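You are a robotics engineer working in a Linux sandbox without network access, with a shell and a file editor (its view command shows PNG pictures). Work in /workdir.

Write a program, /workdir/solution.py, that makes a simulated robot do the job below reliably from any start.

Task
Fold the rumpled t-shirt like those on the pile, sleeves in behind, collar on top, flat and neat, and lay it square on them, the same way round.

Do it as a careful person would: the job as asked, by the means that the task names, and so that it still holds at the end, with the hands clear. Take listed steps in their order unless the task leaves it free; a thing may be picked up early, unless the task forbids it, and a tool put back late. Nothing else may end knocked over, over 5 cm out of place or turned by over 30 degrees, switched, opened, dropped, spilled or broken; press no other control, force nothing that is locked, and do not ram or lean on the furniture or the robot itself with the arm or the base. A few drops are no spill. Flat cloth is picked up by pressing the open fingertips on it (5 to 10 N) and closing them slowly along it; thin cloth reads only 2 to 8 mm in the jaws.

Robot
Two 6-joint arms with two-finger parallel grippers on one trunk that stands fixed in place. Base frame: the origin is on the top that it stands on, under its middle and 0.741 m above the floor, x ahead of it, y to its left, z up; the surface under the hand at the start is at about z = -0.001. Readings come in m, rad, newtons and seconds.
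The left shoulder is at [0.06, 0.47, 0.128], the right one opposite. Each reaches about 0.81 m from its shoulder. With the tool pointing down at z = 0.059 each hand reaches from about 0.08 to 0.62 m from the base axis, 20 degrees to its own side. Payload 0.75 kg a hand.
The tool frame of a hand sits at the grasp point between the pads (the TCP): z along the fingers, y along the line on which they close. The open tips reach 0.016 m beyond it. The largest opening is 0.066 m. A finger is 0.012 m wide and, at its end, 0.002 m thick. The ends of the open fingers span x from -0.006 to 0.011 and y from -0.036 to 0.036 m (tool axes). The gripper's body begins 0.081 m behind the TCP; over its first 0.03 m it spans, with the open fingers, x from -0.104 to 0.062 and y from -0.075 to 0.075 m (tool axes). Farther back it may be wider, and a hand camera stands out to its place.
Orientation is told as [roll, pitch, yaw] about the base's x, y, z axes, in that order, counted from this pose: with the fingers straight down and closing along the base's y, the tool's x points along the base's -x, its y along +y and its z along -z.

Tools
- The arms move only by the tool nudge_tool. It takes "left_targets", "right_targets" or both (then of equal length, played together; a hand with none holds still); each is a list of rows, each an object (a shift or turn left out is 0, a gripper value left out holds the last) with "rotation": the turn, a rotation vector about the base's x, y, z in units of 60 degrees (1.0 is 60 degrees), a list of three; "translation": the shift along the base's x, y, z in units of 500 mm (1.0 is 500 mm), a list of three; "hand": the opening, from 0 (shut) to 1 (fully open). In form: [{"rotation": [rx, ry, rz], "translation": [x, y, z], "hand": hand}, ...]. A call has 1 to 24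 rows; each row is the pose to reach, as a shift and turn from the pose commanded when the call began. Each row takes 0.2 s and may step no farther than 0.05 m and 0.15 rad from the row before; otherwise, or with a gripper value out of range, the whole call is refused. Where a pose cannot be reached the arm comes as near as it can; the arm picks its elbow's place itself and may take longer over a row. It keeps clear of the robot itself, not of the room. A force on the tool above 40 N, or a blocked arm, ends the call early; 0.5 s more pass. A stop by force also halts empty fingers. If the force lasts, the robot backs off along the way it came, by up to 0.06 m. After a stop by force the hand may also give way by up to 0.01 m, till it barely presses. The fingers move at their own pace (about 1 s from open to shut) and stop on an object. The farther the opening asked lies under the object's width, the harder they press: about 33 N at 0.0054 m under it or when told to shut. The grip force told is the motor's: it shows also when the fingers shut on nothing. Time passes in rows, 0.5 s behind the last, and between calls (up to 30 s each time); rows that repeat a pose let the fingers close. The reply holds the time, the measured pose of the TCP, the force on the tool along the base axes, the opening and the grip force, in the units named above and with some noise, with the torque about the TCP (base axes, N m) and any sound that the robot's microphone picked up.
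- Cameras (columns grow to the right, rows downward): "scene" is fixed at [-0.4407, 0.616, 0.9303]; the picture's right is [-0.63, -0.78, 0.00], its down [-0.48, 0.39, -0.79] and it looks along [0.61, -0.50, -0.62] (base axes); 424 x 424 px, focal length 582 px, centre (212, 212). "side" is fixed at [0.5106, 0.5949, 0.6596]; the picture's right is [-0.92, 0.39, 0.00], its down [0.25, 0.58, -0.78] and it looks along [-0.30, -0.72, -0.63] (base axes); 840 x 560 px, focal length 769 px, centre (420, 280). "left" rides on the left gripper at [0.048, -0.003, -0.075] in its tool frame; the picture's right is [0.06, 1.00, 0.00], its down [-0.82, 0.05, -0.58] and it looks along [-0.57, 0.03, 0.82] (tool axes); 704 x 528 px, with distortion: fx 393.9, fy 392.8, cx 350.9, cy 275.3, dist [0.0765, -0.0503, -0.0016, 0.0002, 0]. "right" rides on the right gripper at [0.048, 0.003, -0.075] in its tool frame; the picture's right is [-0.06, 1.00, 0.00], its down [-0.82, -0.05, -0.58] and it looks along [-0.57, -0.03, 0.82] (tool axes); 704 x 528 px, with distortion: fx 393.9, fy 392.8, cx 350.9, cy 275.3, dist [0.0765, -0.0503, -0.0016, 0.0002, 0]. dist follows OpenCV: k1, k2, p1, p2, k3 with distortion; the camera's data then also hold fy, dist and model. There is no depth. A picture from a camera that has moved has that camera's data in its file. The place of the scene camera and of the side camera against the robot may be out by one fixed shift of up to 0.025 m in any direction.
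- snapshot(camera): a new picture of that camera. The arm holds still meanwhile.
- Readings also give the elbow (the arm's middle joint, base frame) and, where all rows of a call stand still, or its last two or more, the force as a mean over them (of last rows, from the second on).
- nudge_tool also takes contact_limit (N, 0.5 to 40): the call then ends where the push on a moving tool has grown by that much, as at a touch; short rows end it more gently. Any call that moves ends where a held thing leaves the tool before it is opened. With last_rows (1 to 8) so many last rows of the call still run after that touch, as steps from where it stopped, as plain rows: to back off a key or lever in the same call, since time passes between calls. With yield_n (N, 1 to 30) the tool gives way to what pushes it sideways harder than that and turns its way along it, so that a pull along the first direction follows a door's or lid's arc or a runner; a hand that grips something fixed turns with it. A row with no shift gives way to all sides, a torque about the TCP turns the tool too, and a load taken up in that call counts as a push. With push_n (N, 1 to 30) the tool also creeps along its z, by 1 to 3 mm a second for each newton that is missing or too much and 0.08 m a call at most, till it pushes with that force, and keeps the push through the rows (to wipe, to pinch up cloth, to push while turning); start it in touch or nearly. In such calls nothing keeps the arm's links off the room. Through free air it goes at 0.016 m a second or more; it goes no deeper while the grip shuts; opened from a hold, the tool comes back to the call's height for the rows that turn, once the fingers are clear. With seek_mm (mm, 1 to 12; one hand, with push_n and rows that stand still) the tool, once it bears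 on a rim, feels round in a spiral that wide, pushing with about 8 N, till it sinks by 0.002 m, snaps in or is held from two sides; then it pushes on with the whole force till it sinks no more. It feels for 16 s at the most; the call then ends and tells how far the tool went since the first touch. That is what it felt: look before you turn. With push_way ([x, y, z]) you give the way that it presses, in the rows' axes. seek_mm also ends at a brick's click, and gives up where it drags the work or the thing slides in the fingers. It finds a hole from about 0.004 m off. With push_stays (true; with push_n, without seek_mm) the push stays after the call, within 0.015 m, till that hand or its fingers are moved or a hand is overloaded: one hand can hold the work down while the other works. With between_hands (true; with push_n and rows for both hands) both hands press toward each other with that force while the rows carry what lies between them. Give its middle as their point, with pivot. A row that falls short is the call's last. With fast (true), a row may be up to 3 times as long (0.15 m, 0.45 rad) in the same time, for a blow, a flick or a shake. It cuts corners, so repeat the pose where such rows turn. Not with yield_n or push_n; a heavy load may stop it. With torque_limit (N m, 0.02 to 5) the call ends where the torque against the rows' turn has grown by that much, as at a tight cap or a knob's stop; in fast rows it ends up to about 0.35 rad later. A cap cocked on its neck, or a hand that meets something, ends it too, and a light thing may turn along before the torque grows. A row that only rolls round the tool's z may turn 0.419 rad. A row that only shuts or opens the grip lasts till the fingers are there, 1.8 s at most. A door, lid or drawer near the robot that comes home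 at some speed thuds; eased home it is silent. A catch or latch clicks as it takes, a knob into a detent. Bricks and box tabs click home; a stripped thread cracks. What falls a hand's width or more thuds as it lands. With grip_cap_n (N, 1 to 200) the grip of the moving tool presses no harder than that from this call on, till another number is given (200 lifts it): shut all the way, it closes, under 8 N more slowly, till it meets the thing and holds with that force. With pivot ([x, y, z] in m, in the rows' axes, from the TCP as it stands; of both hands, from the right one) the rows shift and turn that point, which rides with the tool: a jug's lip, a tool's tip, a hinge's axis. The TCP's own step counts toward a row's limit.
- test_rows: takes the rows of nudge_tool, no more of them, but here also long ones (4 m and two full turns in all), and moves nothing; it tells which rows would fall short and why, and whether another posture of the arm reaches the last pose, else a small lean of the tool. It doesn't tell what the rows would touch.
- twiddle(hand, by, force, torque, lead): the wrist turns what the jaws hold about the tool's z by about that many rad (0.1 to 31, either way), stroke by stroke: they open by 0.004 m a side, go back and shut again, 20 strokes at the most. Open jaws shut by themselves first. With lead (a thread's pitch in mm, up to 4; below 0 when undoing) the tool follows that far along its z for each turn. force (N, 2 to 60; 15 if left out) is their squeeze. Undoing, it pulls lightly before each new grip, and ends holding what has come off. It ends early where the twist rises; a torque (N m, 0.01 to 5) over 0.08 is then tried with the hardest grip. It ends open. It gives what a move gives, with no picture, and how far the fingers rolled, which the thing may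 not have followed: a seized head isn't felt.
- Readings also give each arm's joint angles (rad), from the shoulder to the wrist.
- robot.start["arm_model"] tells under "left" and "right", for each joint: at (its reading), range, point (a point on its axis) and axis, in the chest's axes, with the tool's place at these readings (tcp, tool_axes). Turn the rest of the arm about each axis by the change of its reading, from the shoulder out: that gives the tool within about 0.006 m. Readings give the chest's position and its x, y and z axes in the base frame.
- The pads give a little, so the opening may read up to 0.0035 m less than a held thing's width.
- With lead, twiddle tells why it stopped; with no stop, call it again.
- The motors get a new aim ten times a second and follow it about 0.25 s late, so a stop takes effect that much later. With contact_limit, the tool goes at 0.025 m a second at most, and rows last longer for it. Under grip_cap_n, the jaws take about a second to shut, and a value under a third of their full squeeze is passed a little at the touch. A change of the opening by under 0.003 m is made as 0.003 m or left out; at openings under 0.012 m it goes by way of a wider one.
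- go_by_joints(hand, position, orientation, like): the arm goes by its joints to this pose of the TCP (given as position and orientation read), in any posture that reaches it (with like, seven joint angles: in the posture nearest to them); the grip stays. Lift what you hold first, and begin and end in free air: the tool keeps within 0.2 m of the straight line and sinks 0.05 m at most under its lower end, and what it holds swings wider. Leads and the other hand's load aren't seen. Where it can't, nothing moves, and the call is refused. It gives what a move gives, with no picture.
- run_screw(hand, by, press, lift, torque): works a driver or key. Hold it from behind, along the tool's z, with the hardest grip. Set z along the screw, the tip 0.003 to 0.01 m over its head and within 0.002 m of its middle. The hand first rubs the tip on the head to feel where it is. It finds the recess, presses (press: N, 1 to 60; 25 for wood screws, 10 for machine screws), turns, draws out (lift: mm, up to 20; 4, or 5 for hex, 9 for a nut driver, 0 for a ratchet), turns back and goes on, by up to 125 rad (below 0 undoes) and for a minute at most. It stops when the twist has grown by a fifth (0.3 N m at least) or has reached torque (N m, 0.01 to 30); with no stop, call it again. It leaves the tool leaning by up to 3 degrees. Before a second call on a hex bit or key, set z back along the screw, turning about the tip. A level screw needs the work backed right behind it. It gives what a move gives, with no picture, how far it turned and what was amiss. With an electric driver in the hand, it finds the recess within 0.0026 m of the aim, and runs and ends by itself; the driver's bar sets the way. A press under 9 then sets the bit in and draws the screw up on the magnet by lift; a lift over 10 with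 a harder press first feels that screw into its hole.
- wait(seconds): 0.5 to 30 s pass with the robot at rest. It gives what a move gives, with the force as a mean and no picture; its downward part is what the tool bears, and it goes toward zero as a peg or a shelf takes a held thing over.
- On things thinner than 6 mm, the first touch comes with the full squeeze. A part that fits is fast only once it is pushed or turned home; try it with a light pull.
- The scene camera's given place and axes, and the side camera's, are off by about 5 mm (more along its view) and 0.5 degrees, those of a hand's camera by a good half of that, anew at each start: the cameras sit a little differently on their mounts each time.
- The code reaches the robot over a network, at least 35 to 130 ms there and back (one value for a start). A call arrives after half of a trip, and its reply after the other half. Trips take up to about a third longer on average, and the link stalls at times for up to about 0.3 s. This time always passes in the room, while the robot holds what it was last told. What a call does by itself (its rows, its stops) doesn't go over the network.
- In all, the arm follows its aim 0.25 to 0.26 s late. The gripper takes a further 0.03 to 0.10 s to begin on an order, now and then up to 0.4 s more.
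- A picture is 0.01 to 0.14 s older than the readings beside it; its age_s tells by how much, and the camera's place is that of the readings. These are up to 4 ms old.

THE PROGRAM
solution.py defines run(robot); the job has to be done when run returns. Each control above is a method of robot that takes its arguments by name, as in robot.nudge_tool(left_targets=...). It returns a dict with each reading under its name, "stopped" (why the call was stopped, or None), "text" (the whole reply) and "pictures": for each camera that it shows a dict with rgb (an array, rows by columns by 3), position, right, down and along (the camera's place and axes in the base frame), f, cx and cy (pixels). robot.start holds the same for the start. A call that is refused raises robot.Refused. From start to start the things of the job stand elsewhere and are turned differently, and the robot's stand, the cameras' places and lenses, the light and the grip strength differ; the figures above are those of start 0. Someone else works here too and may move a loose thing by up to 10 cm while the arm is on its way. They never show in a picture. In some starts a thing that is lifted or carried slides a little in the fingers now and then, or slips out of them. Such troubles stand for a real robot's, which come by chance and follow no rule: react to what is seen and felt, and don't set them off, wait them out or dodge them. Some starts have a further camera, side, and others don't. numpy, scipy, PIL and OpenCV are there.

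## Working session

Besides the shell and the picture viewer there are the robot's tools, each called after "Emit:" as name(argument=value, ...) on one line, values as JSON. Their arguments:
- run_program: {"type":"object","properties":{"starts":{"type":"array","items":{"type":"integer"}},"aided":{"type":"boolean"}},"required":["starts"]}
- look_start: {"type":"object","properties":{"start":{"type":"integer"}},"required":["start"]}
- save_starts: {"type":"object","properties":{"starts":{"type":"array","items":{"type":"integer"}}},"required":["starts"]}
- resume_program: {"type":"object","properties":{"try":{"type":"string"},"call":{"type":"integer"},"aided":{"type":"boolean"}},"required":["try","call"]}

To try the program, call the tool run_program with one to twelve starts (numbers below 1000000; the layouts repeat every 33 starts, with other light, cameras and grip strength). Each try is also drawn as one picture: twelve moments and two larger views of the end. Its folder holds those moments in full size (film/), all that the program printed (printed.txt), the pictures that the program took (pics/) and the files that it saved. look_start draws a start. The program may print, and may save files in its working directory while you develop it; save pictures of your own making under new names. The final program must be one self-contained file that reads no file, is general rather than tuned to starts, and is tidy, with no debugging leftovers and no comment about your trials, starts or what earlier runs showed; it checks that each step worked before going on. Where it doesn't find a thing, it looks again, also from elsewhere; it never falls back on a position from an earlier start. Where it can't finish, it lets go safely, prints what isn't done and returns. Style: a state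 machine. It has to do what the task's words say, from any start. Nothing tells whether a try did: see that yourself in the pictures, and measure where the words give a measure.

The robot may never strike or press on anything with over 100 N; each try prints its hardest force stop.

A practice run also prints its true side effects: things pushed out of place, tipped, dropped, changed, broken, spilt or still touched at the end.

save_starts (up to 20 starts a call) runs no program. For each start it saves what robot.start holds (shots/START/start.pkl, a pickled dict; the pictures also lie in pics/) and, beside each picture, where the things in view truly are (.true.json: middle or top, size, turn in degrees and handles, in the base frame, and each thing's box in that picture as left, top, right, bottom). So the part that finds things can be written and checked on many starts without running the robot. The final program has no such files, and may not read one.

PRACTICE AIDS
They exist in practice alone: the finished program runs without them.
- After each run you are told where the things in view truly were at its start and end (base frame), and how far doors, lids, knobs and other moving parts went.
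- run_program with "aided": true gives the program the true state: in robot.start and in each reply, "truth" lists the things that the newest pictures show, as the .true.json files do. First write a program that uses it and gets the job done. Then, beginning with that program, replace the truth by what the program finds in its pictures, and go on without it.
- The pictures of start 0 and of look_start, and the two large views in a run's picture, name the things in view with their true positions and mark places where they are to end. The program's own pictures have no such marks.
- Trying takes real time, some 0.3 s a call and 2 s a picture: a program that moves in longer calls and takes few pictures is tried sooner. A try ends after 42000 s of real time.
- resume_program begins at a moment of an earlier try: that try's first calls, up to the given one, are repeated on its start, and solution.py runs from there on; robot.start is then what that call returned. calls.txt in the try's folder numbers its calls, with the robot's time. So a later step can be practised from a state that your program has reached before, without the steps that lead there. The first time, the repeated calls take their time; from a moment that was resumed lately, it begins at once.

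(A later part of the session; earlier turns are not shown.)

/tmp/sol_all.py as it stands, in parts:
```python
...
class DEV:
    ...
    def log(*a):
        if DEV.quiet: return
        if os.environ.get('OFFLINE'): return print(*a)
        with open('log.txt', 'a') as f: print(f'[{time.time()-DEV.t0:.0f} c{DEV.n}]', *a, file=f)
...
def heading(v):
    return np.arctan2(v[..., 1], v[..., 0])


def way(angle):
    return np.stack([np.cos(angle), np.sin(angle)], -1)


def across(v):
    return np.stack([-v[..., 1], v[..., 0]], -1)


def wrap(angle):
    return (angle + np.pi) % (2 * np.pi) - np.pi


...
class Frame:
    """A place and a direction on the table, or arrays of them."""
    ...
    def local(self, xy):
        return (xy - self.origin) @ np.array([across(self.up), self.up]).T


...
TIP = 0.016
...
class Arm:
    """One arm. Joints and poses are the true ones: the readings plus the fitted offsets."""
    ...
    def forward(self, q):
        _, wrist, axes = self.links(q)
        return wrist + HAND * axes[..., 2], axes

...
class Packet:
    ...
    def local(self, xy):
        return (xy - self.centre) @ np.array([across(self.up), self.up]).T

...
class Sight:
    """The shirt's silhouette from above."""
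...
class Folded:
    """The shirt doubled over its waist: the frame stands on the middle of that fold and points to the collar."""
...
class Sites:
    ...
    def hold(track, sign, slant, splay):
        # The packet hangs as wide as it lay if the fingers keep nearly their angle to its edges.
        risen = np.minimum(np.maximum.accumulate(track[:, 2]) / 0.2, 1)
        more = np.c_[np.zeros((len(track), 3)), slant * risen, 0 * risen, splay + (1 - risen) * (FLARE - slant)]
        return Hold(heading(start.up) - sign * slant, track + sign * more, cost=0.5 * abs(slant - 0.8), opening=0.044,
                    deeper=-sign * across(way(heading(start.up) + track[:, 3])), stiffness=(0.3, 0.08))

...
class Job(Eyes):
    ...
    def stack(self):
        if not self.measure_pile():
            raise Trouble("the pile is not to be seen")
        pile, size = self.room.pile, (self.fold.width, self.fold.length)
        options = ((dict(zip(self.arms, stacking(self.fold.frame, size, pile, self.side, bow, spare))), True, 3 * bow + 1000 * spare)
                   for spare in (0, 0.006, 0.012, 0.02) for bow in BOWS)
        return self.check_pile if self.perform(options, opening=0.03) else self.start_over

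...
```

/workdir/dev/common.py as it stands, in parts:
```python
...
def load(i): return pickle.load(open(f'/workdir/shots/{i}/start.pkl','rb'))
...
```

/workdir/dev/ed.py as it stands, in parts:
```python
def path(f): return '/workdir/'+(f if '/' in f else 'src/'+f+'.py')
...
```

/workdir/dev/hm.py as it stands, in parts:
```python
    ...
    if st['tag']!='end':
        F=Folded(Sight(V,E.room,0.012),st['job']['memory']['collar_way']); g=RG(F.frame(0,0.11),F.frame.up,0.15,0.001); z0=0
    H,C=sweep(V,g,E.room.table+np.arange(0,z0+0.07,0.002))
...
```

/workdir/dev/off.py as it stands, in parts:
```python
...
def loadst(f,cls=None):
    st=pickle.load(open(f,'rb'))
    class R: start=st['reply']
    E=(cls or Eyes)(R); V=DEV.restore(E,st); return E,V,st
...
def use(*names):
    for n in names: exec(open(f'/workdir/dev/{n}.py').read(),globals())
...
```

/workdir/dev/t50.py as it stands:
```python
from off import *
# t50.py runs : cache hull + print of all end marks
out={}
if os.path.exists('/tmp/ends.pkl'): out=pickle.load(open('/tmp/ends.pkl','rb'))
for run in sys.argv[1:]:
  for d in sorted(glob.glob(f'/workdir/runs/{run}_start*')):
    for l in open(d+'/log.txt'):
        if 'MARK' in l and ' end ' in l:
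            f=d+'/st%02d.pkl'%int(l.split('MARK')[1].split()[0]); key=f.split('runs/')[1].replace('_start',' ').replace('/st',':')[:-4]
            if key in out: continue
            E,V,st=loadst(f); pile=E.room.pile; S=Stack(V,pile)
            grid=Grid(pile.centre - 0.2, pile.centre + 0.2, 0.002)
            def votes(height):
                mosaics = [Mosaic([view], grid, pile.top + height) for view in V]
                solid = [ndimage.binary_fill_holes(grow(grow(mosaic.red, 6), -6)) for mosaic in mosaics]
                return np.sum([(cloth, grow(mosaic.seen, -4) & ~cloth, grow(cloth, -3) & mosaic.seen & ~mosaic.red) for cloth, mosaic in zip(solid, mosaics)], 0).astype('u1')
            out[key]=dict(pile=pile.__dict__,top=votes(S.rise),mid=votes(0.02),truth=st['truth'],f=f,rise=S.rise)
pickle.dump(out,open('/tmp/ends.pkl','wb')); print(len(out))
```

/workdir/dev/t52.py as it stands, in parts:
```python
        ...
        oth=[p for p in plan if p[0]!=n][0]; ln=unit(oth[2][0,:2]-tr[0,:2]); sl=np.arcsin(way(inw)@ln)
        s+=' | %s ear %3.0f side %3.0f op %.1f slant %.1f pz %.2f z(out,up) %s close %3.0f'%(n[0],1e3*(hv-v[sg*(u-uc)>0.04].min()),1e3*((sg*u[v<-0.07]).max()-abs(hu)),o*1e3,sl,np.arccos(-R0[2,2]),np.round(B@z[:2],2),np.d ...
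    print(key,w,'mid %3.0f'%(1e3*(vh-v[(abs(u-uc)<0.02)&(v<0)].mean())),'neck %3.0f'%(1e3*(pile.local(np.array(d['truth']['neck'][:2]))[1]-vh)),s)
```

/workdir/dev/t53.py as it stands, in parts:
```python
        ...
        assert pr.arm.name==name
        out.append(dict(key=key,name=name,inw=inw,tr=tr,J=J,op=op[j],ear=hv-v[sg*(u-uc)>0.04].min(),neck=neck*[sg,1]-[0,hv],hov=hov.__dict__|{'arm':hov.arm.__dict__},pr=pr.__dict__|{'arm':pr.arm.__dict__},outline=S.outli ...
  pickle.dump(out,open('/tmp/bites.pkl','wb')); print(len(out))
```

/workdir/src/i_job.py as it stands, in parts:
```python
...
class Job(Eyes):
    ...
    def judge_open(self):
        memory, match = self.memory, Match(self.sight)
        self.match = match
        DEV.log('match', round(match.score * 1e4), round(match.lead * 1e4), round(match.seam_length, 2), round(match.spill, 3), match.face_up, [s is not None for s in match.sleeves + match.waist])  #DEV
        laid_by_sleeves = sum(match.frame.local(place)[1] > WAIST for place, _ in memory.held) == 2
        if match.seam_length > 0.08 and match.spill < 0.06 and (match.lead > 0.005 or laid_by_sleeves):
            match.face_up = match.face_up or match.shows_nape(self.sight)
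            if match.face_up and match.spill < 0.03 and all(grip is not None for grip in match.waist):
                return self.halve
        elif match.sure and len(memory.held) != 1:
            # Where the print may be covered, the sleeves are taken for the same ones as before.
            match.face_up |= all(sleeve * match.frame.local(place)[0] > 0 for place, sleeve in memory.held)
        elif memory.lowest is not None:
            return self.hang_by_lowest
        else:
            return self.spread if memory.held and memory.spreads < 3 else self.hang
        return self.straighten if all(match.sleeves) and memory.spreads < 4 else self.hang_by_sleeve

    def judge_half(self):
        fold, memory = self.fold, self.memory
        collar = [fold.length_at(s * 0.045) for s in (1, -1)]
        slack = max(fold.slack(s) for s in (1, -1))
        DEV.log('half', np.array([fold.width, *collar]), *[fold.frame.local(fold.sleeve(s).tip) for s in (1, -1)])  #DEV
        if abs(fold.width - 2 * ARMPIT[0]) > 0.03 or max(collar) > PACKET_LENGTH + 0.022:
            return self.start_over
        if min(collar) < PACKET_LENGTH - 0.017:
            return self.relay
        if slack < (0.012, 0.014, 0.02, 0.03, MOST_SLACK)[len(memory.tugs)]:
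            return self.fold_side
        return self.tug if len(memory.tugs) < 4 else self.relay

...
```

Emit:
run_program(starts=[101,64,106,95,79,85,92,78,109,57,58,60], aided=true)

```text
start 101: the program ran to its end; ended at 1362 s after 698 calls; force stops 0; side effects: none; picture: runs/087_start101/film.png
truly, at the start (base frame, m): red t-shirt middle [0.09, 0.137, 0.014], its own corners (two of the hem, then the upper outer ends) [[0.035, 0.138, -0.005], [0.096, 0.141, -0.006], [0.093, 0.067, -0.007], [0.101, 0.26, -0.006]], the middle of its top edge [0.147, 0.149, -0.006], 22% lying open
truly, at the end (base frame, m): red t-shirt middle [-0.07, -0.167, 0.05], its own corners (two of the hem, then the upper outer ends) [[0.012, -0.19, 0.035], [-0.021, -0.237, 0.042], [-0.099, -0.236, 0.04], [-0.061, -0.166, 0.035]], the middle of its top edge [0.042, -0.216, 0.039], 29% lying open; folded red t-shirt middle [-0.065, -0.171, 0.023], turned -118.0 degrees
The t-shirt lies folded on the pile.

start 64: the program ran to its end; ended at 1553 s after 829 calls; force stops 0; side effects: none; picture: runs/087_start64/film.png
truly, at the start (base frame, m): red t-shirt middle [0.184, -0.171, 0.018], its own corners (two of the hem, then the upper outer ends) [[0.24, -0.166, -0.001], [0.179, -0.175, -0.002], [0.174, -0.102, -0.003], [0.188, -0.294, -0.002]], the middle of its top edge [0.13, -0.189, -0.002], 22% lying open
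truly, at the end (base frame, m): red t-shirt middle [0.228, -0.309, 0.008], its own corners (two of the hem, then the upper outer ends) [[0.25, -0.296, -0.003], [0.053, -0.134, -0.001], [0.16, -0.162, 0.002], [0.363, -0.542, 0.006]], the middle of its top edge [0.271, -0.366, -0.002], 45% lying open; folded red t-shirt middle [0.316, 0.056, 0.027], turned 84.0 degrees; folded red t-shirt middle [0.305, 0.053, 0.006], turned 82.0 degrees
Not done: the t-shirt does not lie neatly folded on the pile.

start 106: the program ran to its end; ended at 1587 s after 822 calls; force stops 0; side effects: none; picture: runs/087_start106/film.png
truly, at the start (base frame, m): red t-shirt middle [0.144, -0.255, 0.019], its own corners (two of the hem, then the upper outer ends) [[0.188, -0.221, 0.0], [0.142, -0.262, -0.001], [0.098, -0.202, -0.002], [0.213, -0.357, -0.001]], the middle of its top edge [0.108, -0.3, -0.001], 22% lying open; folded red t-shirt middle [0.202, 0.177, 0.029], turned 69.0 degrees
truly, at the end (base frame, m): red t-shirt middle [0.234, -0.19, 0.003], its own corners (two of the hem, then the upper outer ends) [[0.278, -0.368, 0.003], [0.368, -0.065, 0.007], [0.308, 0.025, 0.004], [0.189, -0.426, 0.001]], the middle of its top edge [0.349, -0.222, 0.002], 56% lying open; folded red t-shirt middle [0.202, 0.177, 0.029], turned 69.0 degrees; folded red t-shirt middle [0.193, 0.172, 0.007], turned 66.0 degrees
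Not done: the t-shirt does not lie neatly folded on the pile.

start 95: the program ran to its end; ended at 1626 s after 867 calls; force stops 0; side effects: none; picture: runs/087_start95/film.png
truly, at the start (base frame, m): red t-shirt middle [0.158, 0.103, 0.02], its own corners (two of the hem, then the upper outer ends) [[0.103, 0.097, 0.001], [0.164, 0.107, 0.0], [0.17, 0.034, -0.001], [0.152, 0.226, 0.0]], the middle of its top edge [0.213, 0.122, 0.0], 22% lying open; folded red t-shirt middle [0.061, -0.232, 0.029], turned -118.0 degrees; folded red t-shirt middle [0.071, -0.23, 0.008], turned -121.0 degrees
truly, at the end (base frame, m): red t-shirt middle [0.298, 0.098, 0.005], its own corners (two of the hem, then the upper outer ends) [[0.211, 0.264, 0.009], [0.197, -0.03, 0.02], [0.245, -0.134, 0.005], [0.285, 0.299, 0.011]], the middle of its top edge [0.173, 0.109, 0.004], 54% lying open; folded red t-shirt middle [0.061, -0.232, 0.029], turned -118.0 degrees; folded red t-shirt middle [0.071, -0.23, 0.008], turned -121.0 degrees
Not done: the t-shirt does not lie neatly folded on the pile.

start 79: the program ran to its end; ended at 1636 s after 820 calls; force stops 0; side effects: none; picture: runs/087_start79/film.png
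truly, at the start (base frame, m): red t-shirt middle [0.165, -0.119, 0.019], its own corners (two of the hem, then the upper outer ends) [[0.22, -0.125, 0.0], [0.158, -0.122, -0.001], [0.168, -0.049, -0.002], [0.143, -0.24, -0.001]], the middle of its top edge [0.107, -0.125, -0.001], 22% lying open
truly, at the end (base frame, m): red t-shirt middle [0.266, -0.102, 0.003], its own corners (two of the hem, then the upper outer ends) [[0.292, -0.291, -0.001], [0.404, 0.01, 0.016], [0.385, 0.107, -0.001], [0.195, -0.332, 0.002]], the middle of its top edge [0.38, -0.147, 0.005], 55% lying open; folded red t-shirt middle [0.133, 0.17, 0.028], turned 99.0 degrees; folded red t-shirt middle [0.122, 0.16, 0.007], turned 97.0 degrees
Not done: the t-shirt does not lie neatly folded on the pile.

start 85: the program ran to its end; ended at 1840 s after 902 calls; force stops 0; side effects: none; picture: runs/087_start85/film.png
truly, at the start (base frame, m): red t-shirt middle [0.109, -0.125, 0.016], its own corners (two of the hem, then the upper outer ends) [[0.16, -0.101, -0.003], [0.105, -0.131, -0.004], [0.077, -0.063, -0.005], [0.154, -0.24, -0.004]], the middle of its top edge [0.064, -0.16, -0.004], 22% lying open
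truly, at the end (base frame, m): red t-shirt middle [0.101, -0.08, 0.006], its own corners (two of the hem, then the upper outer ends) [[0.185, 0.119, 0.0], [0.205, 0.073, 0.0], [0.004, -0.13, -0.005], [0.234, -0.178, 0.0]], the middle of its top edge [-0.014, -0.209, -0.004], 49% lying open; folded red t-shirt middle [0.045, 0.231, 0.025], turned 119.0 degrees; folded red t-shirt middle [0.039, 0.216, 0.004], turned 116.0 degrees
Not done: the t-shirt does not lie neatly folded on the pile.

start 92: the program ran to its end; ended at 1747 s after 872 calls; force stops 0; side effects: none; picture: runs/087_start92/film.png
truly, at the start (base frame, m): red t-shirt middle [0.206, -0.056, 0.012], its own corners (two of the hem, then the upper outer ends) [[0.158, -0.083, -0.007], [0.21, -0.049, -0.008], [0.244, -0.115, -0.009], [0.154, 0.056, -0.008]], the middle of its top edge [0.25, -0.017, -0.008], 22% lying open; folded red t-shirt middle [0.261, -0.314, 0.021], turned -117.0 degrees; folded red t-shirt middle [0.269, -0.311, 0.0], turned -120.0 degrees
truly, at the end (base frame, m): red t-shirt middle [0.367, -0.088, 0.006], its own corners (two of the hem, then the upper outer ends) [[0.188, 0.049, 0.005], [0.346, -0.033, 0.02], [0.527, -0.173, 0.012], [0.405, -0.187, 0.008]], the middle of its top edge [0.457, -0.18, 0.001], 35% lying open; folded red t-shirt middle [0.261, -0.314, 0.021], turned -117.0 degrees; folded red t-shirt middle [0.269, -0.311, 0.0], turned -120.0 degrees
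Not done: the t-shirt does not lie neatly folded on the pile.

start 78: the program ran to its end; ended at 1721 s after 844 calls; force stops 0; side effects: none; picture: runs/087_start78/film.png
truly, at the start (base frame, m): red t-shirt middle [0.122, -0.163, 0.019], its own corners (two of the hem, then the upper outer ends) [[0.175, -0.148, 0.0], [0.117, -0.169, -0.001], [0.099, -0.097, -0.002], [0.147, -0.284, -0.001]], the middle of its top edge [0.071, -0.191, -0.001], 22% lying open
truly, at the end (base frame, m): red t-shirt middle [0.248, -0.293, 0.01], its own corners (two of the hem, then the upper outer ends) [[0.234, -0.269, 0.007], [0.078, -0.162, 0.003], [0.222, -0.102, -0.002], [0.348, -0.529, 0.01]], the middle of its top edge [0.292, -0.309, -0.001], 47% lying open; folded red t-shirt middle [-0.051, 0.194, 0.028], turned 121.0 degrees; folded red t-shirt middle [-0.057, 0.182, 0.007], turned 119.0 degrees
Not done: the t-shirt does not lie neatly folded on the pile.

start 109: the program ran to its end; ended at 1464 s after 806 calls; force stops 0; side effects: none; picture: runs/087_start109/film.png
truly, at the start (base frame, m): red t-shirt middle [0.188, 0.238, 0.016], its own corners (two of the hem, then the upper outer ends) [[0.138, 0.214, -0.003], [0.192, 0.244, -0.004], [0.222, 0.177, -0.005], [0.142, 0.352, -0.004]], the middle of its top edge [0.233, 0.274, -0.004], 22% lying open; folded red t-shirt middle [0.206, -0.17, 0.026], turned -62.0 degrees; folded red t-shirt middle [0.211, -0.165, 0.004], turned -64.0 degrees
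truly, at the end (base frame, m): red t-shirt middle [0.344, 0.224, 0.004], its own corners (two of the hem, then the upper outer ends) [[0.331, 0.372, 0.013], [0.239, 0.188, 0.01], [0.344, 0.254, 0.007], [0.43, 0.411, 0.009]], the middle of its top edge [0.222, 0.264, -0.003], 40% lying open; folded red t-shirt middle [0.206, -0.17, 0.026], turned -62.0 degrees; folded red t-shirt middle [0.211, -0.165, 0.004], turned -64.0 degrees
Not done: the t-shirt does not lie neatly folded on the pile.

start 57: the program ran to its end; ended at 568 s after 320 calls; force stops 0; side effects: none; picture: runs/087_start57/film.png
truly, at the start (base frame, m): red t-shirt middle [0.182, 0.011, 0.017], its own corners (two of the hem, then the upper outer ends) [[0.133, -0.015, -0.002], [0.186, 0.017, -0.003], [0.217, -0.049, -0.004], [0.133, 0.124, -0.003]], the middle of its top edge [0.226, 0.048, -0.003], 22% lying open; folded red t-shirt middle [0.257, -0.228, 0.026], turned -89.0 degrees; folded red t-shirt middle [0.269, -0.221, 0.005], turned -91.0 degrees
truly, at the end (base frame, m): red t-shirt middle [0.246, -0.224, 0.051], its own corners (two of the hem, then the upper outer ends) [[0.32, -0.171, 0.047], [0.321, -0.268, 0.038], [0.232, -0.267, 0.038], [0.28, -0.217, 0.051]], the middle of its top edge [0.373, -0.207, 0.04], 31% lying open; folded red t-shirt middle [0.257, -0.228, 0.026], turned -89.0 degrees; folded red t-shirt middle [0.269, -0.221, 0.005], turned -91.0 degrees
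The t-shirt lies folded on the pile.

start 58: the program ran to its end; ended at 1554 s after 797 calls; force stops 0; side effects: none; picture: runs/087_start58/film.png
truly, at the start (base frame, m): red t-shirt middle [0.12, -0.114, 0.016], its own corners (two of the hem, then the upper outer ends) [[0.171, -0.091, -0.002], [0.116, -0.119, -0.004], [0.089, -0.051, -0.004], [0.162, -0.229, -0.004]], the middle of its top edge [0.074, -0.148, -0.003], 22% lying open; folded red t-shirt middle [0.141, 0.171, 0.026], turned 75.0 degrees; folded red t-shirt middle [0.131, 0.175, 0.005], turned 72.0 degrees
truly, at the end (base frame, m): red t-shirt middle [0.263, -0.152, 0.0], its own corners (two of the hem, then the upper outer ends) [[0.453, -0.233, -0.076], [0.401, 0.029, 0.008], [0.093, 0.055, 0.002], [0.207, -0.414, 0.002]], the middle of its top edge [0.14, -0.174, -0.004], 77% lying open; folded red t-shirt middle [0.141, 0.171, 0.026], turned 75.0 degrees; folded red t-shirt middle [0.131, 0.175, 0.005], turned 72.0 degrees
Not done: the t-shirt does not lie neatly folded on the pile.

start 60: the program ran to its end; ended at 1579 s after 835 calls; force stops 0; side effects: none; picture: runs/087_start60/film.png
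truly, at the start (base frame, m): red t-shirt middle [0.204, 0.09, 0.021], its own corners (two of the hem, then the upper outer ends) [[0.152, 0.071, 0.002], [0.208, 0.096, 0.001], [0.232, 0.026, 0.0], [0.167, 0.208, 0.001]], the middle of its top edge [0.252, 0.122, 0.001], 22% lying open; folded red t-shirt middle [0.201, -0.237, 0.03], turned -112.0 degrees; folded red t-shirt middle [0.211, -0.242, 0.009], turned -114.0 degrees
truly, at the end (base frame, m): red t-shirt middle [0.461, 0.057, 0.012], its own corners (two of the hem, then the upper outer ends) [[0.492, 0.249, 0.002], [0.436, 0.121, 0.005], [0.424, -0.083, 0.014], [0.314, 0.154, 0.003]], the middle of its top edge [0.388, -0.061, 0.004], 44% lying open; folded red t-shirt middle [0.201, -0.237, 0.03], turned -111.0 degrees; folded red t-shirt middle [0.211, -0.242, 0.009], turned -114.0 degrees
Not done: the t-shirt does not lie neatly folded on the pile.
```

```bash
cd /workdir/dev && cat > sq.py <<'E'
import sys,re
# sq.py run starts : one line of moves per start
for s in sys.argv[2:]:
    out=[]; last=None
    for l in open(f'/workdir/runs/{sys.argv[1]}_start{s}/log.txt'):
        l=re.sub(r'^\[\d+ c\d+\] ','',l.rstrip()); w=l.split()
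        if not w: continue
        if w[0]=='MARK': out.append(w[1]+':')
        elif w[0]=='STATE' and not re.match('judge|inspect|recover|find_things|check',w[1]): out.append({'hang':'H','hang_by_lowest':'Hlow','hang_by_sleeve':'Hsl','spread':'S','straighten':'Str','fold_side':'side','start_over':'OVER'}.get(w[1],w[1])+' ')
        elif w[0]=='TROUBLE': out.append('<'+' '.join(w[2:5])+'> ')
        elif w[0] in('stack','CRASH','unsafe'): out.append('{'+re.sub(r'\.(?=[ \]])','',re.sub(r' +',' ',l))+'} ')
    print(s,''.join(out))
E
python sq.py 087 101 64 106 95 79 85 92 78 109 57 58 60
```

```text
101 1:H 2:S 3:halve 4:tug 5:side 6:side 7:stack 8:{stack 24 [ 12 -10] [-3 4] [196 219] -17 [6 7 5] 0.68} unstack 9:Hlow 10:S 11:S 12:S 13:H 14:Hlow 15:S 16:S 17:S 18:H 19:Hlow 20:S 21:Str 22:halve 23:tug 24:side 25:side 26:stack 27:{stack 28 [ 6 -4] [6 7] [199 228] 6 [4 3 5] 0.47} 
64 1:H 2:S 3:halve 4:tug 5:side 6:side 7:stack 8:{stack 36 [-7 5] [17 -1] [198 231] -7 [14 3 13] 0.91} unstack 9:Hlow 10:S 11:S 12:S 13:Hsl 14:S 15:Hsl 16:S 17:Hsl 18:S 19:Hsl 20:S 21:Hsl 22:S 23:Hsl 24:S 25:Hsl 26:S 27:Hsl 28:S 29:Hsl 30:S 31:Hsl 32:S 33:Hsl 
106 1:H 2:S 3:halve 4:tug 5:tug 6:side 7:side 8:stack 9:{stack 28 [ 1 -2] [ 8 -1] [196 223] -9 [ 2 2 13] 0.86} unstack 10:Hlow 11:S 12:S 13:S 14:H 15:Hlow 16:S 17:S 18:S <pinch caught no> 19:S 20:H 21:Hlow 22:S 23:Hsl H 24:Hlow 25:S 26:S 27:S 28:H 29:Hlow 30:S 31:halve 32:tug 33:tug 
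95 1:H 2:S 3:Str 4:Str 5:Str 6:halve 7:tug 8:side 9:side 10:stack 11:{stack 20 [ 2 13] [19 4] [209 244] 33 [ 5 32 7] 2.14} unstack 12:Hlow 13:S 14:Str 15:halve 16:tug 17:side 18:side 19:stack 20:{stack 16 [-2 7] [19 11] [205 245] 25 [26 33 10] 2.21} unstack 21:Hlow 22:S 23:Str 24:halve 25:tug 26:side 27:side 28:stack 29:{stack 16 [3 1] [21 11] [211 238] 19 [11 4 7] 0.94} unstack 30:Hlow 31:S 32:Str 33:halve 
79 1:H 2:S 3:halve 4:tug 5:tug side 6:side 7:stack 8:{stack 28 [-1 5] [-0 -7] [187 225] -22 [ 5 4 16] 1.06} unstack 9:Hlow 10:S 11:Hsl H 12:Hlow 13:S 14:Hsl H 15:Str Hsl 16:S 17:halve 18:tug 19:side 20:side 21:stack 22:{stack 28 [13 -2] [1 1] [203 225] -34 [ 8 5 11] 1.37} unstack 23:Hlow 24:S 25:S 26:S 27:Hsl H 28:Hlow 29:S 30:Hsl 31:S 32:halve 33:tug 
85 1:H 2:S 3:halve 4:tug 5:side 6:side 7:stack 8:{stack 20 [22 11] [10 -7] [223 231] -13 [15 11 13] 1.28} unstack 9:Hlow 10:S 11:S 12:S H 13:Hlow 14:S 15:S 16:Str Hsl 17:S 18:halve 19:tug 20:tug 21:side 22:side 23:stack 24:{stack 28 [28 17] [-3 -4] [213 240] -51 [30 22 10] 2.05} unstack <pinch caught no> search <shirt is not> search <shirt is not> search <shirt is not> search 25:H 26:{stack 24 [26 18] [-5 -6] [210 239] -56 [28 11 8] 2.25} unstack 27:Hlow 28:S <pinch caught no> 29:S 30:S 31:S 
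92 1:H 2:S 3:Str 4:halve 5:tug 6:tug 7:side 8:side 9:stack 10:{stack 32 [10 3] [21 -9] [219 221] 22 [18 5 25] 1.7} unstack 11:Hlow 12:S 13:S 14:S 15:Str 16:halve 17:tug 18:tug 19:tug 20:side 21:side 22:stack 23:{stack 20 [31 7] [12 -3] [232 231] -11 [31 11 9] 2.06} unstack 24:Hlow 25:S 26:Str 27:halve 28:tug 29:side 30:side 31:stack 32:{stack 28 [ 9 12] [ 13 -18] [210 221] -15 [11 3 25] 1.68} unstack 33:Hlow 
78 1:H 2:S 3:halve 4:tug 5:tug 6:side 7:side 8:stack 9:{stack 20 [ 9 -2] [17 2] [213 225] 3 [ 8 4 13] 1.03} unstack 10:Hlow 11:S 12:S 13:Hsl 14:S 15:Hsl 16:S 17:Hsl 18:S 19:Hsl 20:S 21:Hsl 22:S 23:Hsl 24:S 25:Hsl 26:S 27:Hsl 28:S 29:Hsl 30:S 31:Hsl 32:S 33:Hsl 
109 1:H <pinch caught no> 2:H 3:S 4:halve 5:tug 6:tug 7:tug 8:tug 9:side 10:side 11:stack 12:{stack 32 [5 7] [14 -3] [206 229] 0 [ 6 3 14] 0.92} unstack <pinch caught no> search 13:{stack 28 [6 6] [14 -4] [207 227] -5 [ 6 2 15] 0.97} unstack 14:Hlow 15:S 16:Hsl 17:S 18:S 19:halve 20:tug 21:tug 22:side 23:side 24:stack 25:unstack 26:Hlow 27:S 28:Str Hsl 29:S 30:halve 31:tug 32:tug 33:side 
57 1:H 2:S 3:Str 4:halve 5:tug 6:tug 7:tug 8:side 9:side 10:stack 11:{stack 24 [7 3] [10 9] [205 241] 15 [3 6 6] 0.65} unstack <pinch caught no> search 12:{stack 24 [3 3] [10 7] [202 239] 14 [3 4 8] 0.57} 
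58 1:H 2:S 3:halve 4:relay 5:tug 6:tug 7:tug 8:tug 9:side 10:OVER H 11:Hlow 12:S 13:Hsl H 14:Hlow 15:S 16:halve 17:tug 18:tug 19:tug 20:tug 21:side 22:side 23:stack 24:{stack 28 [ 4 -10] [8 3] [200 221] -5 [7 4 5] 0.48} unstack 25:Hlow 26:S 27:S 28:S 29:H 30:Hlow 31:S 32:Hsl 33:S 
60 1:H 2:S 3:Str 4:halve 5:tug 6:side 7:side 8:stack 9:{stack 28 [16 5] [-3 3] [201 235] -35 [5 5 6] 1.41} unstack 10:Hlow 11:S 12:S 13:Hsl H 14:Hsl H 15:Hsl H 16:Hlow 17:S 18:Hsl 19:S 20:Str 21:halve 22:tug 23:tug 24:tug 25:tug 26:side 27:side 28:stack 29:{stack 32 [ 4 12] [ 1 -11] [194 227] -19 [34 41 20] 2.72} unstack 30:Hlow 31:S 32:S 33:S 
```

```bash
cd /workdir/dev; python t50.py 087 && python t52.py 087 | cut -c5- | sed 's/ close *-\?0//g; s/z(out,up) //g; s/slant //g; s/  */ /g'; L=$(for k in 101:08 64:08 106:09 95:11 95:20 95:29 79:08 79:22 85:08 85:24 92:10 92:23 92:32 78:09 109:12 57:11 60:09 60:29; do echo ../runs/087_start${k%:*}/st${k#*:}.pkl; done); python hm.py +6 $L
```

```text
53
101:08 0.158 0.224 mid 22 neck 185 | r ear 31 side 30 op 5.4 0.8 pz 0.55 [-0.78 0.18] | l ear 27 side 22 op 3.0 0.8 pz 0.31 [-0.24 -0.66]
101:27 0.162 0.224 mid 24 neck 184 | r ear 24 side 28 op 3.6 0.8 pz 0.55 [-0.78 0.18] | l ear 38 side 28 op 3.6 0.8 pz 0.31 [-0.24 -0.66]
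106:09 0.169 0.23 mid 9 neck 195 | l ear 25 side 26 op 3.5 0.8 pz 0.68 [-0.95 0.09] | r ear 23 side 33 op 5.1 0.8 pz 0.31 [-0.52 0.25]
109:12 0.173 0.233 mid 16 neck 197 | r ear 32 side 28 op 3.4 0.8 pz 0.55 [-0.69 -0.03] | l ear 28 side 36 op 7.6 0.8 pz 0.31 [-0.35 -0.02]
109:25 0.161 0.218 mid 14 neck 190 | r ear 16 side 32 op 2.8 0.8 pz 0.55 [-0.69 0.04] | l ear 27 side 39 op 7.2 0.8 pz 0.31 [-0.36 -0.01]
57:11 0.173 0.23 mid 17 neck 210 | r ear 17 side 31 op 4.0 0.8 pz 0.31 [-0.39 0.04] | l ear 31 side 31 op 5.1 0.8 pz 0.40 [-0.72 0.09]
58:24 0.167 0.227 mid 11 neck 207 | l ear 20 side 31 op 8.1 0.8 pz 0.40 [-0.78 0.18] | r ear 17 side 32 op 3.5 0.8 pz 0.31 [-0.52 0.25]
60:09 0.162 0.228 mid 19 neck 197 | r ear 33 side 43 op 4.2 0.8 pz 0.32 [-0.35 0.28] | l ear 21 side 27 op 3.5 0.8 pz 0.68 [-0.9 0.13]
60:29 0.165 0.222 mid -3 neck 177 | r ear 43 side 31 op 4.2 0.4 pz 0.44 [-0.34 0.28] | l ear 26 side 28 op 4.9 0.8 pz 0.68 [-0.9 0.13]
64:08 0.16 0.23 mid 11 neck 189 | l ear 27 side 23 op 6.0 0.8 pz 0.68 [-0.95 0.09] | r ear 32 side 48 op 7.5 0.8 pz 0.72 [-0.78 0.18]
78:09 0.166 0.226 mid 12 neck 201 | l ear 23 side 36 op 3.0 0.8 pz 0.86 [-0.58 -0.18] | r ear 26 side 32 op 5.1 0.8 pz 0.40 [-0.78 0.18]
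79:08 0.156 0.227 mid 23 neck 193 | l ear 34 side 31 op 6.0 0.8 pz 0.40 [-0.78 0.18] | r ear 30 side 32 op 5.0 0.8 pz 0.40 [-0.78 0.18]
79:22 0.154 0.224 mid 17 neck 199 | l ear 29 side 35 op 4.8 0.8 pz 0.32 [-0.52 0.25] | r ear 22 side 30 op 4.2 0.8 pz 0.40 [-0.78 0.18]
85:08 0.156 0.225 mid 22 neck 189 | l ear 41 side 46 op 4.5 0.8 pz 0.59 [0.15 0.13] | r ear 29 side 33 op 6.2 0.8 pz 0.55 [-0.87 0.12]
85:24 0.158 0.224 mid 21 neck 185 | l ear 47 side 43 op 6.2 0.4 pz 0.59 [0.15 0.13] | r ear 19 side 20 op 3.9 0.8 pz 0.40 [-0.87 0.12]
92:10 0.165 0.23 mid 10 neck 189 | r ear 30 side 38 op 4.1 0.8 pz 0.32 [0.11 0.07] | l ear 31 side 22 op 7.3 0.8 pz 0.68 [-0.95 0.09]
92:23 0.169 0.223 mid 16 neck 185 | r ear 38 side 48 op 4.6 0.8 pz 0.32 [0.11 0.07] | l ear 20 side 26 op 4.6 0.8 pz 0.51 [-0.95 0.09]
92:32 0.161 0.225 mid 23 neck 167 | r ear 42 side 39 op 4.9 0.8 pz 0.32 [0.04 0.07] | l ear 33 side 20 op 4.3 0.4 pz 0.86 [-0.95 0.09]
95:11 0.163 0.225 mid 18 neck 193 | r ear 13 side 30 op 3.0 1.1 pz 0.35 [-0.52 0.25] | l ear 43 side 38 op 6.8 0.8 pz 0.40 [-0.57 -0.17]
95:20 0.164 0.228 mid 10 neck 203 | r ear 7 side 27 op 1.7 1.1 pz 0.35 [-0.52 0.25] | l ear 35 side 42 op 7.0 0.8 pz 0.40 [-0.57 -0.17]
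95:29 0.16 0.228 mid 14 neck 202 | r ear 10 side 32 op 2.9 1.1 pz 0.35 [-0.52 0.25] | l ear 30 side 37 op 4.6 0.8 pz 0.40 [-0.57 -0.17]
```

View /workdir/pics/m.png

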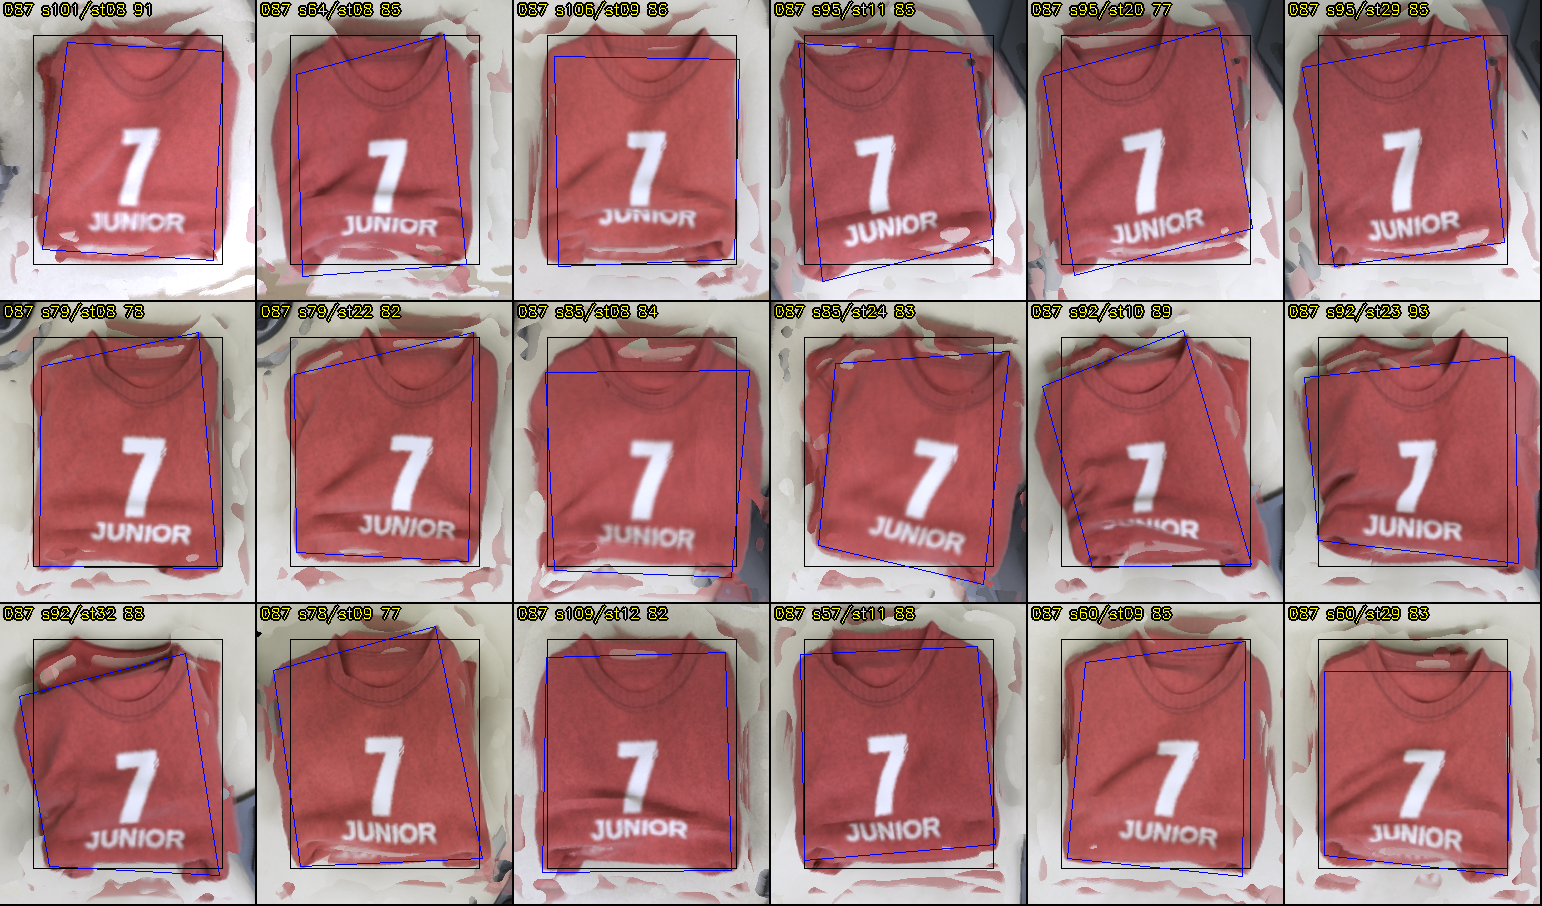

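```bash
cd /workdir/dev && L=$(for k in 79:07 79:21 60:08 60:28 95:10 85:07; do echo ../runs/087_start${k%:*}/st${k#*:}.pkl; done); python hm.py 6 $L; cat > t57.py <<'E'
from off import *
import time
# t57.py [use:x] RUN_START:mark ... : lean profiles of the stack plan
A=sys.argv[1:]
if A[0].startswith('use:'): use(A.pop(0)[4:])
for a in A:
    d,k=a.split(':'); c=f'/tmp/fold_{d}_{k}.pkl'; J,V,st=loadst(f'/workdir/runs/{d.replace("_","_start")}/st{k}.pkl',Job)
    if not os.path.exists(c):
        F=Folded(Sight(V,J.room,st['job']['height']),st['job']['memory']['collar_way']); F.sight=None; pickle.dump(F,open(c,'wb'))
    J.fold=pickle.load(open(c,'rb')); J.side=1 if J.room.pile.up[0]<0 else -1; J.measure_pile=lambda:True; DEV.quiet=True; t=time.time()
    try: J.stack(); print(a,'NONE'); continue
    except StopAsyncIteration: pass
    s=''
    for r in sorted(DEV.last,key=lambda r:r.arm.name):
        sg=np.sign(J.fold.frame.local(r.hold.track[0,:2])[0]); i=[1,8,15,22,-22,-17,-13,-9,-5,-1]
        s+=' | %s c%.1f sl%.1f sp%.2f %s t%s'%(r.arm.name[0],r.cost,abs(wrap(r.hold.inward-heading(J.fold.frame.up))),sg*r.hold.track[-1,5],np.round(sg*r.leans[i,0]*10).astype(int),np.round(r.leans[[-13,-5,-1],1]*10).astype(int))
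    print(a,'%.0fs'%(time.time()-t),s.replace('  ',' '))
E
python t57.py 087_101:07 087_64:07 087_106:08 087_95:10 087_79:07 087_85:07 087_92:09 087_78:08 087_109:11 087_57:10 087_60:08 082_42:09 082_45:07 082_37:07
```

```text
087_101:07 6s  | l c3.5 sl0.8 sp0.55 [ 0 0 0 3 1 2 2 2 -1 -3] t[-3 8 10] | r c0.5 sl0.8 sp0.90 [ 2 0 0 -1 -1 -1 -1 0 0 0] t[-2 0 0]
087_64:07 1s  | l c0.6 sl0.8 sp1.25 [ 0 -2 -2 0 -1 0 0 0 0 0] t[0 0 0] | r c1.3 sl0.8 sp0.90 [4 0 0 0 0 0 0 0 0 0] t[0 0 0]
087_106:08 2s  | l c0.1 sl0.8 sp1.25 [0 0 0 0 0 0 0 0 0 0] t[0 0 0] | r c0.7 sl0.8 sp0.55 [0 0 0 0 1 0 0 0 0 0] t[-6 0 0]
087_95:10 3s  | l c1.7 sl0.8 sp0.90 [ 0 0 0 2 2 0 0 0 0 -3] t[-10  1  5] | r c0.6 sl1.1 sp0.55 [ 2 0 0 -1 -1 0 0 0 0 0] t[-3 0 0]
087_79:07 3s  | l c0.6 sl0.8 sp0.90 [ 0 0 0 0 0 0 0 -1 0 0] t[-1 0 0] | r c1.7 sl0.8 sp0.90 [ 0 0 0 0 -1 -4 -4 -1 0 0] t[-10  0  0]
087_85:07 3s  | l c2.0 sl0.8 sp0.55 [ 6 0 0 0 0 0 0 0 -1 -7] t[0 2 3] | r c2.9 sl0.8 sp0.90 [ 2 0 0 0 0 -3 -3 0 1 2] t[-14  0  0]
087_92:09 8s  | l c7.3 sl0.8 sp1.25 [ 0 0 0 0 -1 4 5 -2 0 0] t[-12 -7  0] | r c1.0 sl0.8 sp0.55 [ 2 0 0 0 0 0 0 0 -1 -7] t[0 2 2]
087_78:08 7s  | l c1.8 sl0.8 sp1.25 [ 2 0 -1 -1 0 0 0 0 -1 -6] t[0 2 5] | r c11.5 sl0.8 sp0.90 [ 0 0 0 -1 -3 -6 -6 -3 1 0] t[-17 -5  0]
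087_109:11 3s  | l c0.5 sl0.8 sp0.55 [ 0 0 0 0 0 0 0 0 -1 -2] t[0 1 3] | r c0.7 sl0.8 sp0.90 [ 2 1 0 0 0 0 0 0 0 -1] t[0 0 3]
087_57:10 3s  | l c0.5 sl0.8 sp0.90 [ 0 0 0 1 1 2 2 0 0 -1] t[-3 1 2] | r c0.4 sl0.8 sp0.55 [ 0 0 0 0 0 0 0 0 -1 -3] t[ 0 -1 1]
087_60:08 3s  | l c2.4 sl0.8 sp1.25 [ 0 0 0 1 0 -2 -2 0 0 -1] t[-13 -1  0] | r c0.4 sl0.8 sp0.55 [ 2 0 0 0 0 0 0 0 -1 -2] t[0 0 0]
082_42:09 3s  | l c0.6 sl0.8 sp1.25 [ 0 0 0 0 1 1 0 -2 -3 -4] t[1 1 0] | r c0.5 sl0.8 sp0.55 [ 2 0 0 0 0 0 0 0 0 -1] t[0 0 3]
082_45:07 5s  | l c1.3 sl0.8 sp0.90 [ 4 0 0 0 0 0 0 0 0 -2] t[0 1 5] | r c10.8 sl0.8 sp0.55 [ 6 0 0 2 1 -2 -2 1 3 2] t[-17 -5  0]
082_37:07 3s  | l c1.0 sl0.4 sp0.55 [ 2 1 1 0 0 0 0 0 0 -2] t[0 0 0] | r c3.2 sl0.4 sp0.55 [ 4 0 0 1 2 -1 -1 1 1 2] t[-12 -2  0]
```

View /workdir/pics/m.png

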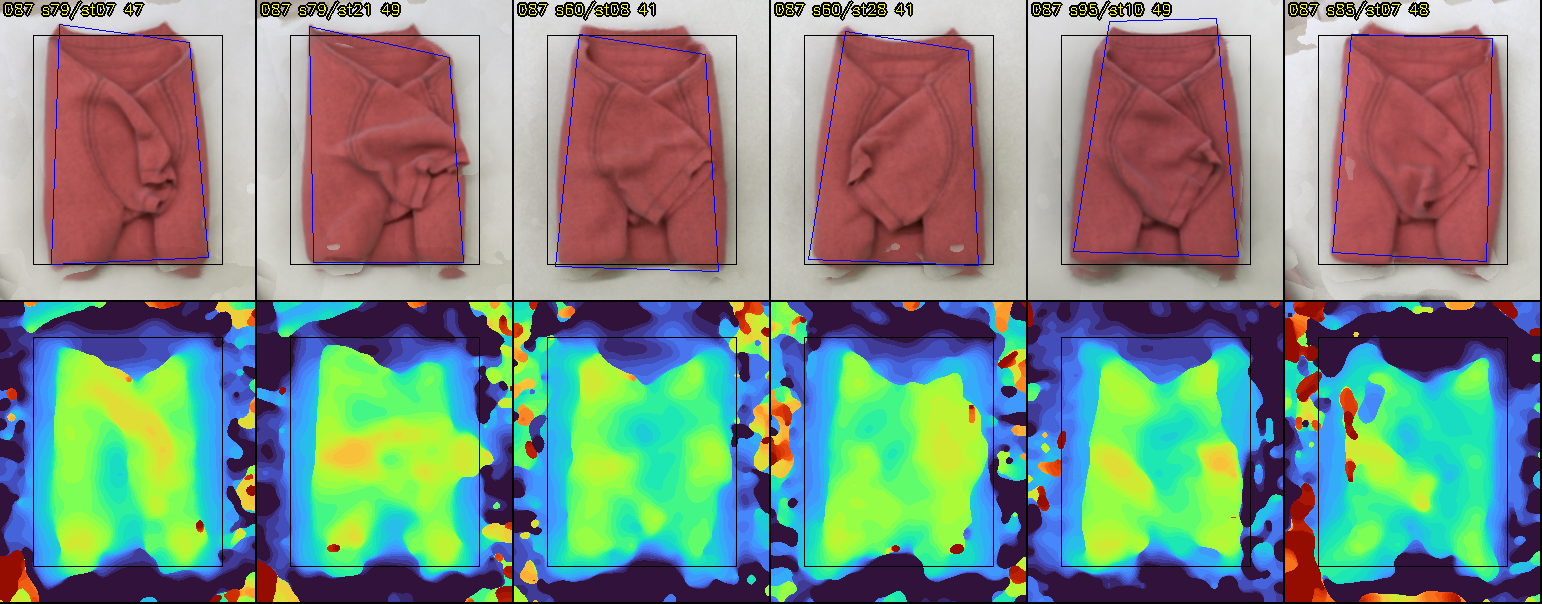

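```bash
cd /workdir/dev && sed -i "s/table=E.room.table,width=F.width)/table=E.room.table,width=F.width,pre=F.frame.local(np.array(st['truth']['neck'][:2])),first=st['job']['memory']['folded_sides'][0],wide=np.ptp(u),side=(sg*u[v<-0.07]).max()-abs(hu),sidemax=(sg*u).max(),mid=pile.local(np.array(d['truth']['centre'][:2]))*[sg,1])/" t53.py && python t53.py && cat > t55.py <<'E'
from off import *
from itertools import combinations
B=pickle.load(open('/tmp/bites.pkl','rb')); R=[]
for b in B:
    arm=Arm.__new__(Arm); arm.__dict__.update(b['pr']['arm']); F=Frame(**b['frame'])
    p,A=arm.forward(b['pr']['joints']+arm.offsets); tip=p+A@[0.0035,0,TIP]; y=A[:,1]*np.sign(A[:2,1]@way(b['inw'])); inner=tip+(0.017 if b['key'][:3]=='085' else 0.022)*y
    tu,tv=F.local(inner[:2]); s=np.sign(tu); u,v=F.local(b['outline']).T
    dv=tv-np.median(v[(abs(u-tu-s*0.01)<0.012)&(v<0.03)]); du=np.median(s*u[(s*u>0)&(v>0.008)&(v<0.025)])-s*tu
    lat=across(way(b['inw'])); lat*=np.sign(lat@F.up)
    Ae=arm.forward(b['J'][-1])[1]; zup=-Ae[:2,2]@way(b['inw']+b['tr'][-1,3]); zout=Ae[:2,2]@(s*across(way(b['inw']+b['tr'][-1,3]))); sl=np.arccos(way(b['inw'])@F.up)
    mis=np.arcsin(zout)-np.arcsin(A[:2,2]@lat)+sl
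    R.append([b['op']*1e3,b['ear']*1e3,b['neck'][0]*1e3,b['side']*1e3,b['wide']*1e3,b['neck'][1]*1e3,dv*1e3,du*1e3,np.sign(A[:2,0]@lat),A[:2,2]@lat,zup,zout,sl,mis,(inner[2]-b['table'])*1e3,y[2],s*b['pre'][0]*1e3,s*b['first'],b['width']*1e3])
R=np.array(R); N='op ear necku side wide neckv dv du cam splay zup zout slant mis zin tilt pre first width'.split(); print(*['%s %.2f+-%.2f,'%e for e in zip(N,R.mean(0),R.std(0))])
def fit(R,t,const=1,ns=(1,2,3,4)):
  print(N[t],R[:,t].std().round(1),end=': ')
  for n in ns:
    res=[]
    for c in combinations([i for i in range(6,len(N)) if R[:,i].std()>1e-6],n):
        X=np.c_[const*np.ones(len(R)),R[:,c]]; w=np.linalg.lstsq(X,R[:,t],rcond=None)[0]; res.append((np.std(R[:,t]-X@w).round(1),' '.join('%s %.2f'%(N[i],x) for i,x in zip(c,w[1:]))))
    print(*min(res),end=' | ')
  print()
for t in (0,1,3): fit(R,t)
D=(R[::2]-R[1::2])/2; M=(R[::2]+R[1::2])/2; print('diff'); fit(D,2,0); fit(D,1,0); print('mean'); fit(M,4); fit(M,5); fit(M,1)
E
python t55.py
```

```text
82
op 5.15+-1.48, ear 28.06+-8.58, necku 0.05+-20.80, side 32.78+-6.65, wide 201.27+-10.92, neckv 192.66+-8.54, dv 21.92+-2.66, du 36.51+-3.09, cam 0.61+-0.79, splay -0.26+-0.25, zup 0.12+-0.18, zout -0.58+-0.29, slant 0.77+-0.13, mis 0.38+-0.30, zin 15.08+-1.51, tilt 0.29+-0.01, pre 0.04+-10.73, first -0.02+-1.00, width 160.67+-6.15,
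op 1.5: 1.4 dv 0.15 | 1.4 cam -0.03 first 0.31 | 1.4 cam -0.03 slant -0.92 first 0.31 | 1.3 du 0.08 tilt 73.71 pre 0.04 first 0.37 | 
ear 8.6: 7.4 mis 14.52 | 6.5 dv 1.35 mis 13.17 | 6.1 dv 1.44 zup -11.94 mis 11.58 | 6.0 dv 1.02 splay -11.48 zup -12.43 zout 13.73 | 
side 6.7: 5.4 mis 12.94 | 5.2 du 0.47 mis 13.37 | 5.1 du 0.54 mis 13.43 pre 0.08 | 5.1 du 0.42 splay 4.60 mis 13.33 zin 1.10 | 
diff
necku 16.7: 14.6 dv 6.91 | 13.3 dv 5.91 pre 0.71 | 12.4 mis 26.02 tilt 2130.04 pre 1.04 | 11.6 slant -63.87 mis 21.98 tilt 1755.31 pre 0.86 | 
ear 6.2: 5.1 dv 2.49 | 4.1 dv 2.27 mis 12.75 | 3.9 dv 2.25 zup -8.96 mis 12.08 | 3.8 dv 2.25 mis 13.63 first 1.08 width -0.55 | 
mean
wide 10.6: 8.8 mis 36.92 | 8.2 dv -1.61 mis 39.78 | 7.8 dv -1.92 mis 38.30 tilt 631.30 | 7.3 dv -2.84 splay -24.00 zout 50.40 tilt 669.72 | 
neckv 7.8: 6.7 tilt -958.81 | 5.9 mis -20.01 tilt -864.11 | 5.2 splay 21.52 zout -25.78 tilt -731.10 | 4.9 splay 22.75 zup 12.79 zout -23.28 tilt -672.08 | 
ear 5.4: 4.9 mis 14.97 | 4.6 dv 0.80 mis 13.54 | 4.2 splay -20.57 zin -3.12 tilt 526.04 | 3.8 splay -21.99 zup -14.39 zin -2.92 tilt 439.57 | 
```

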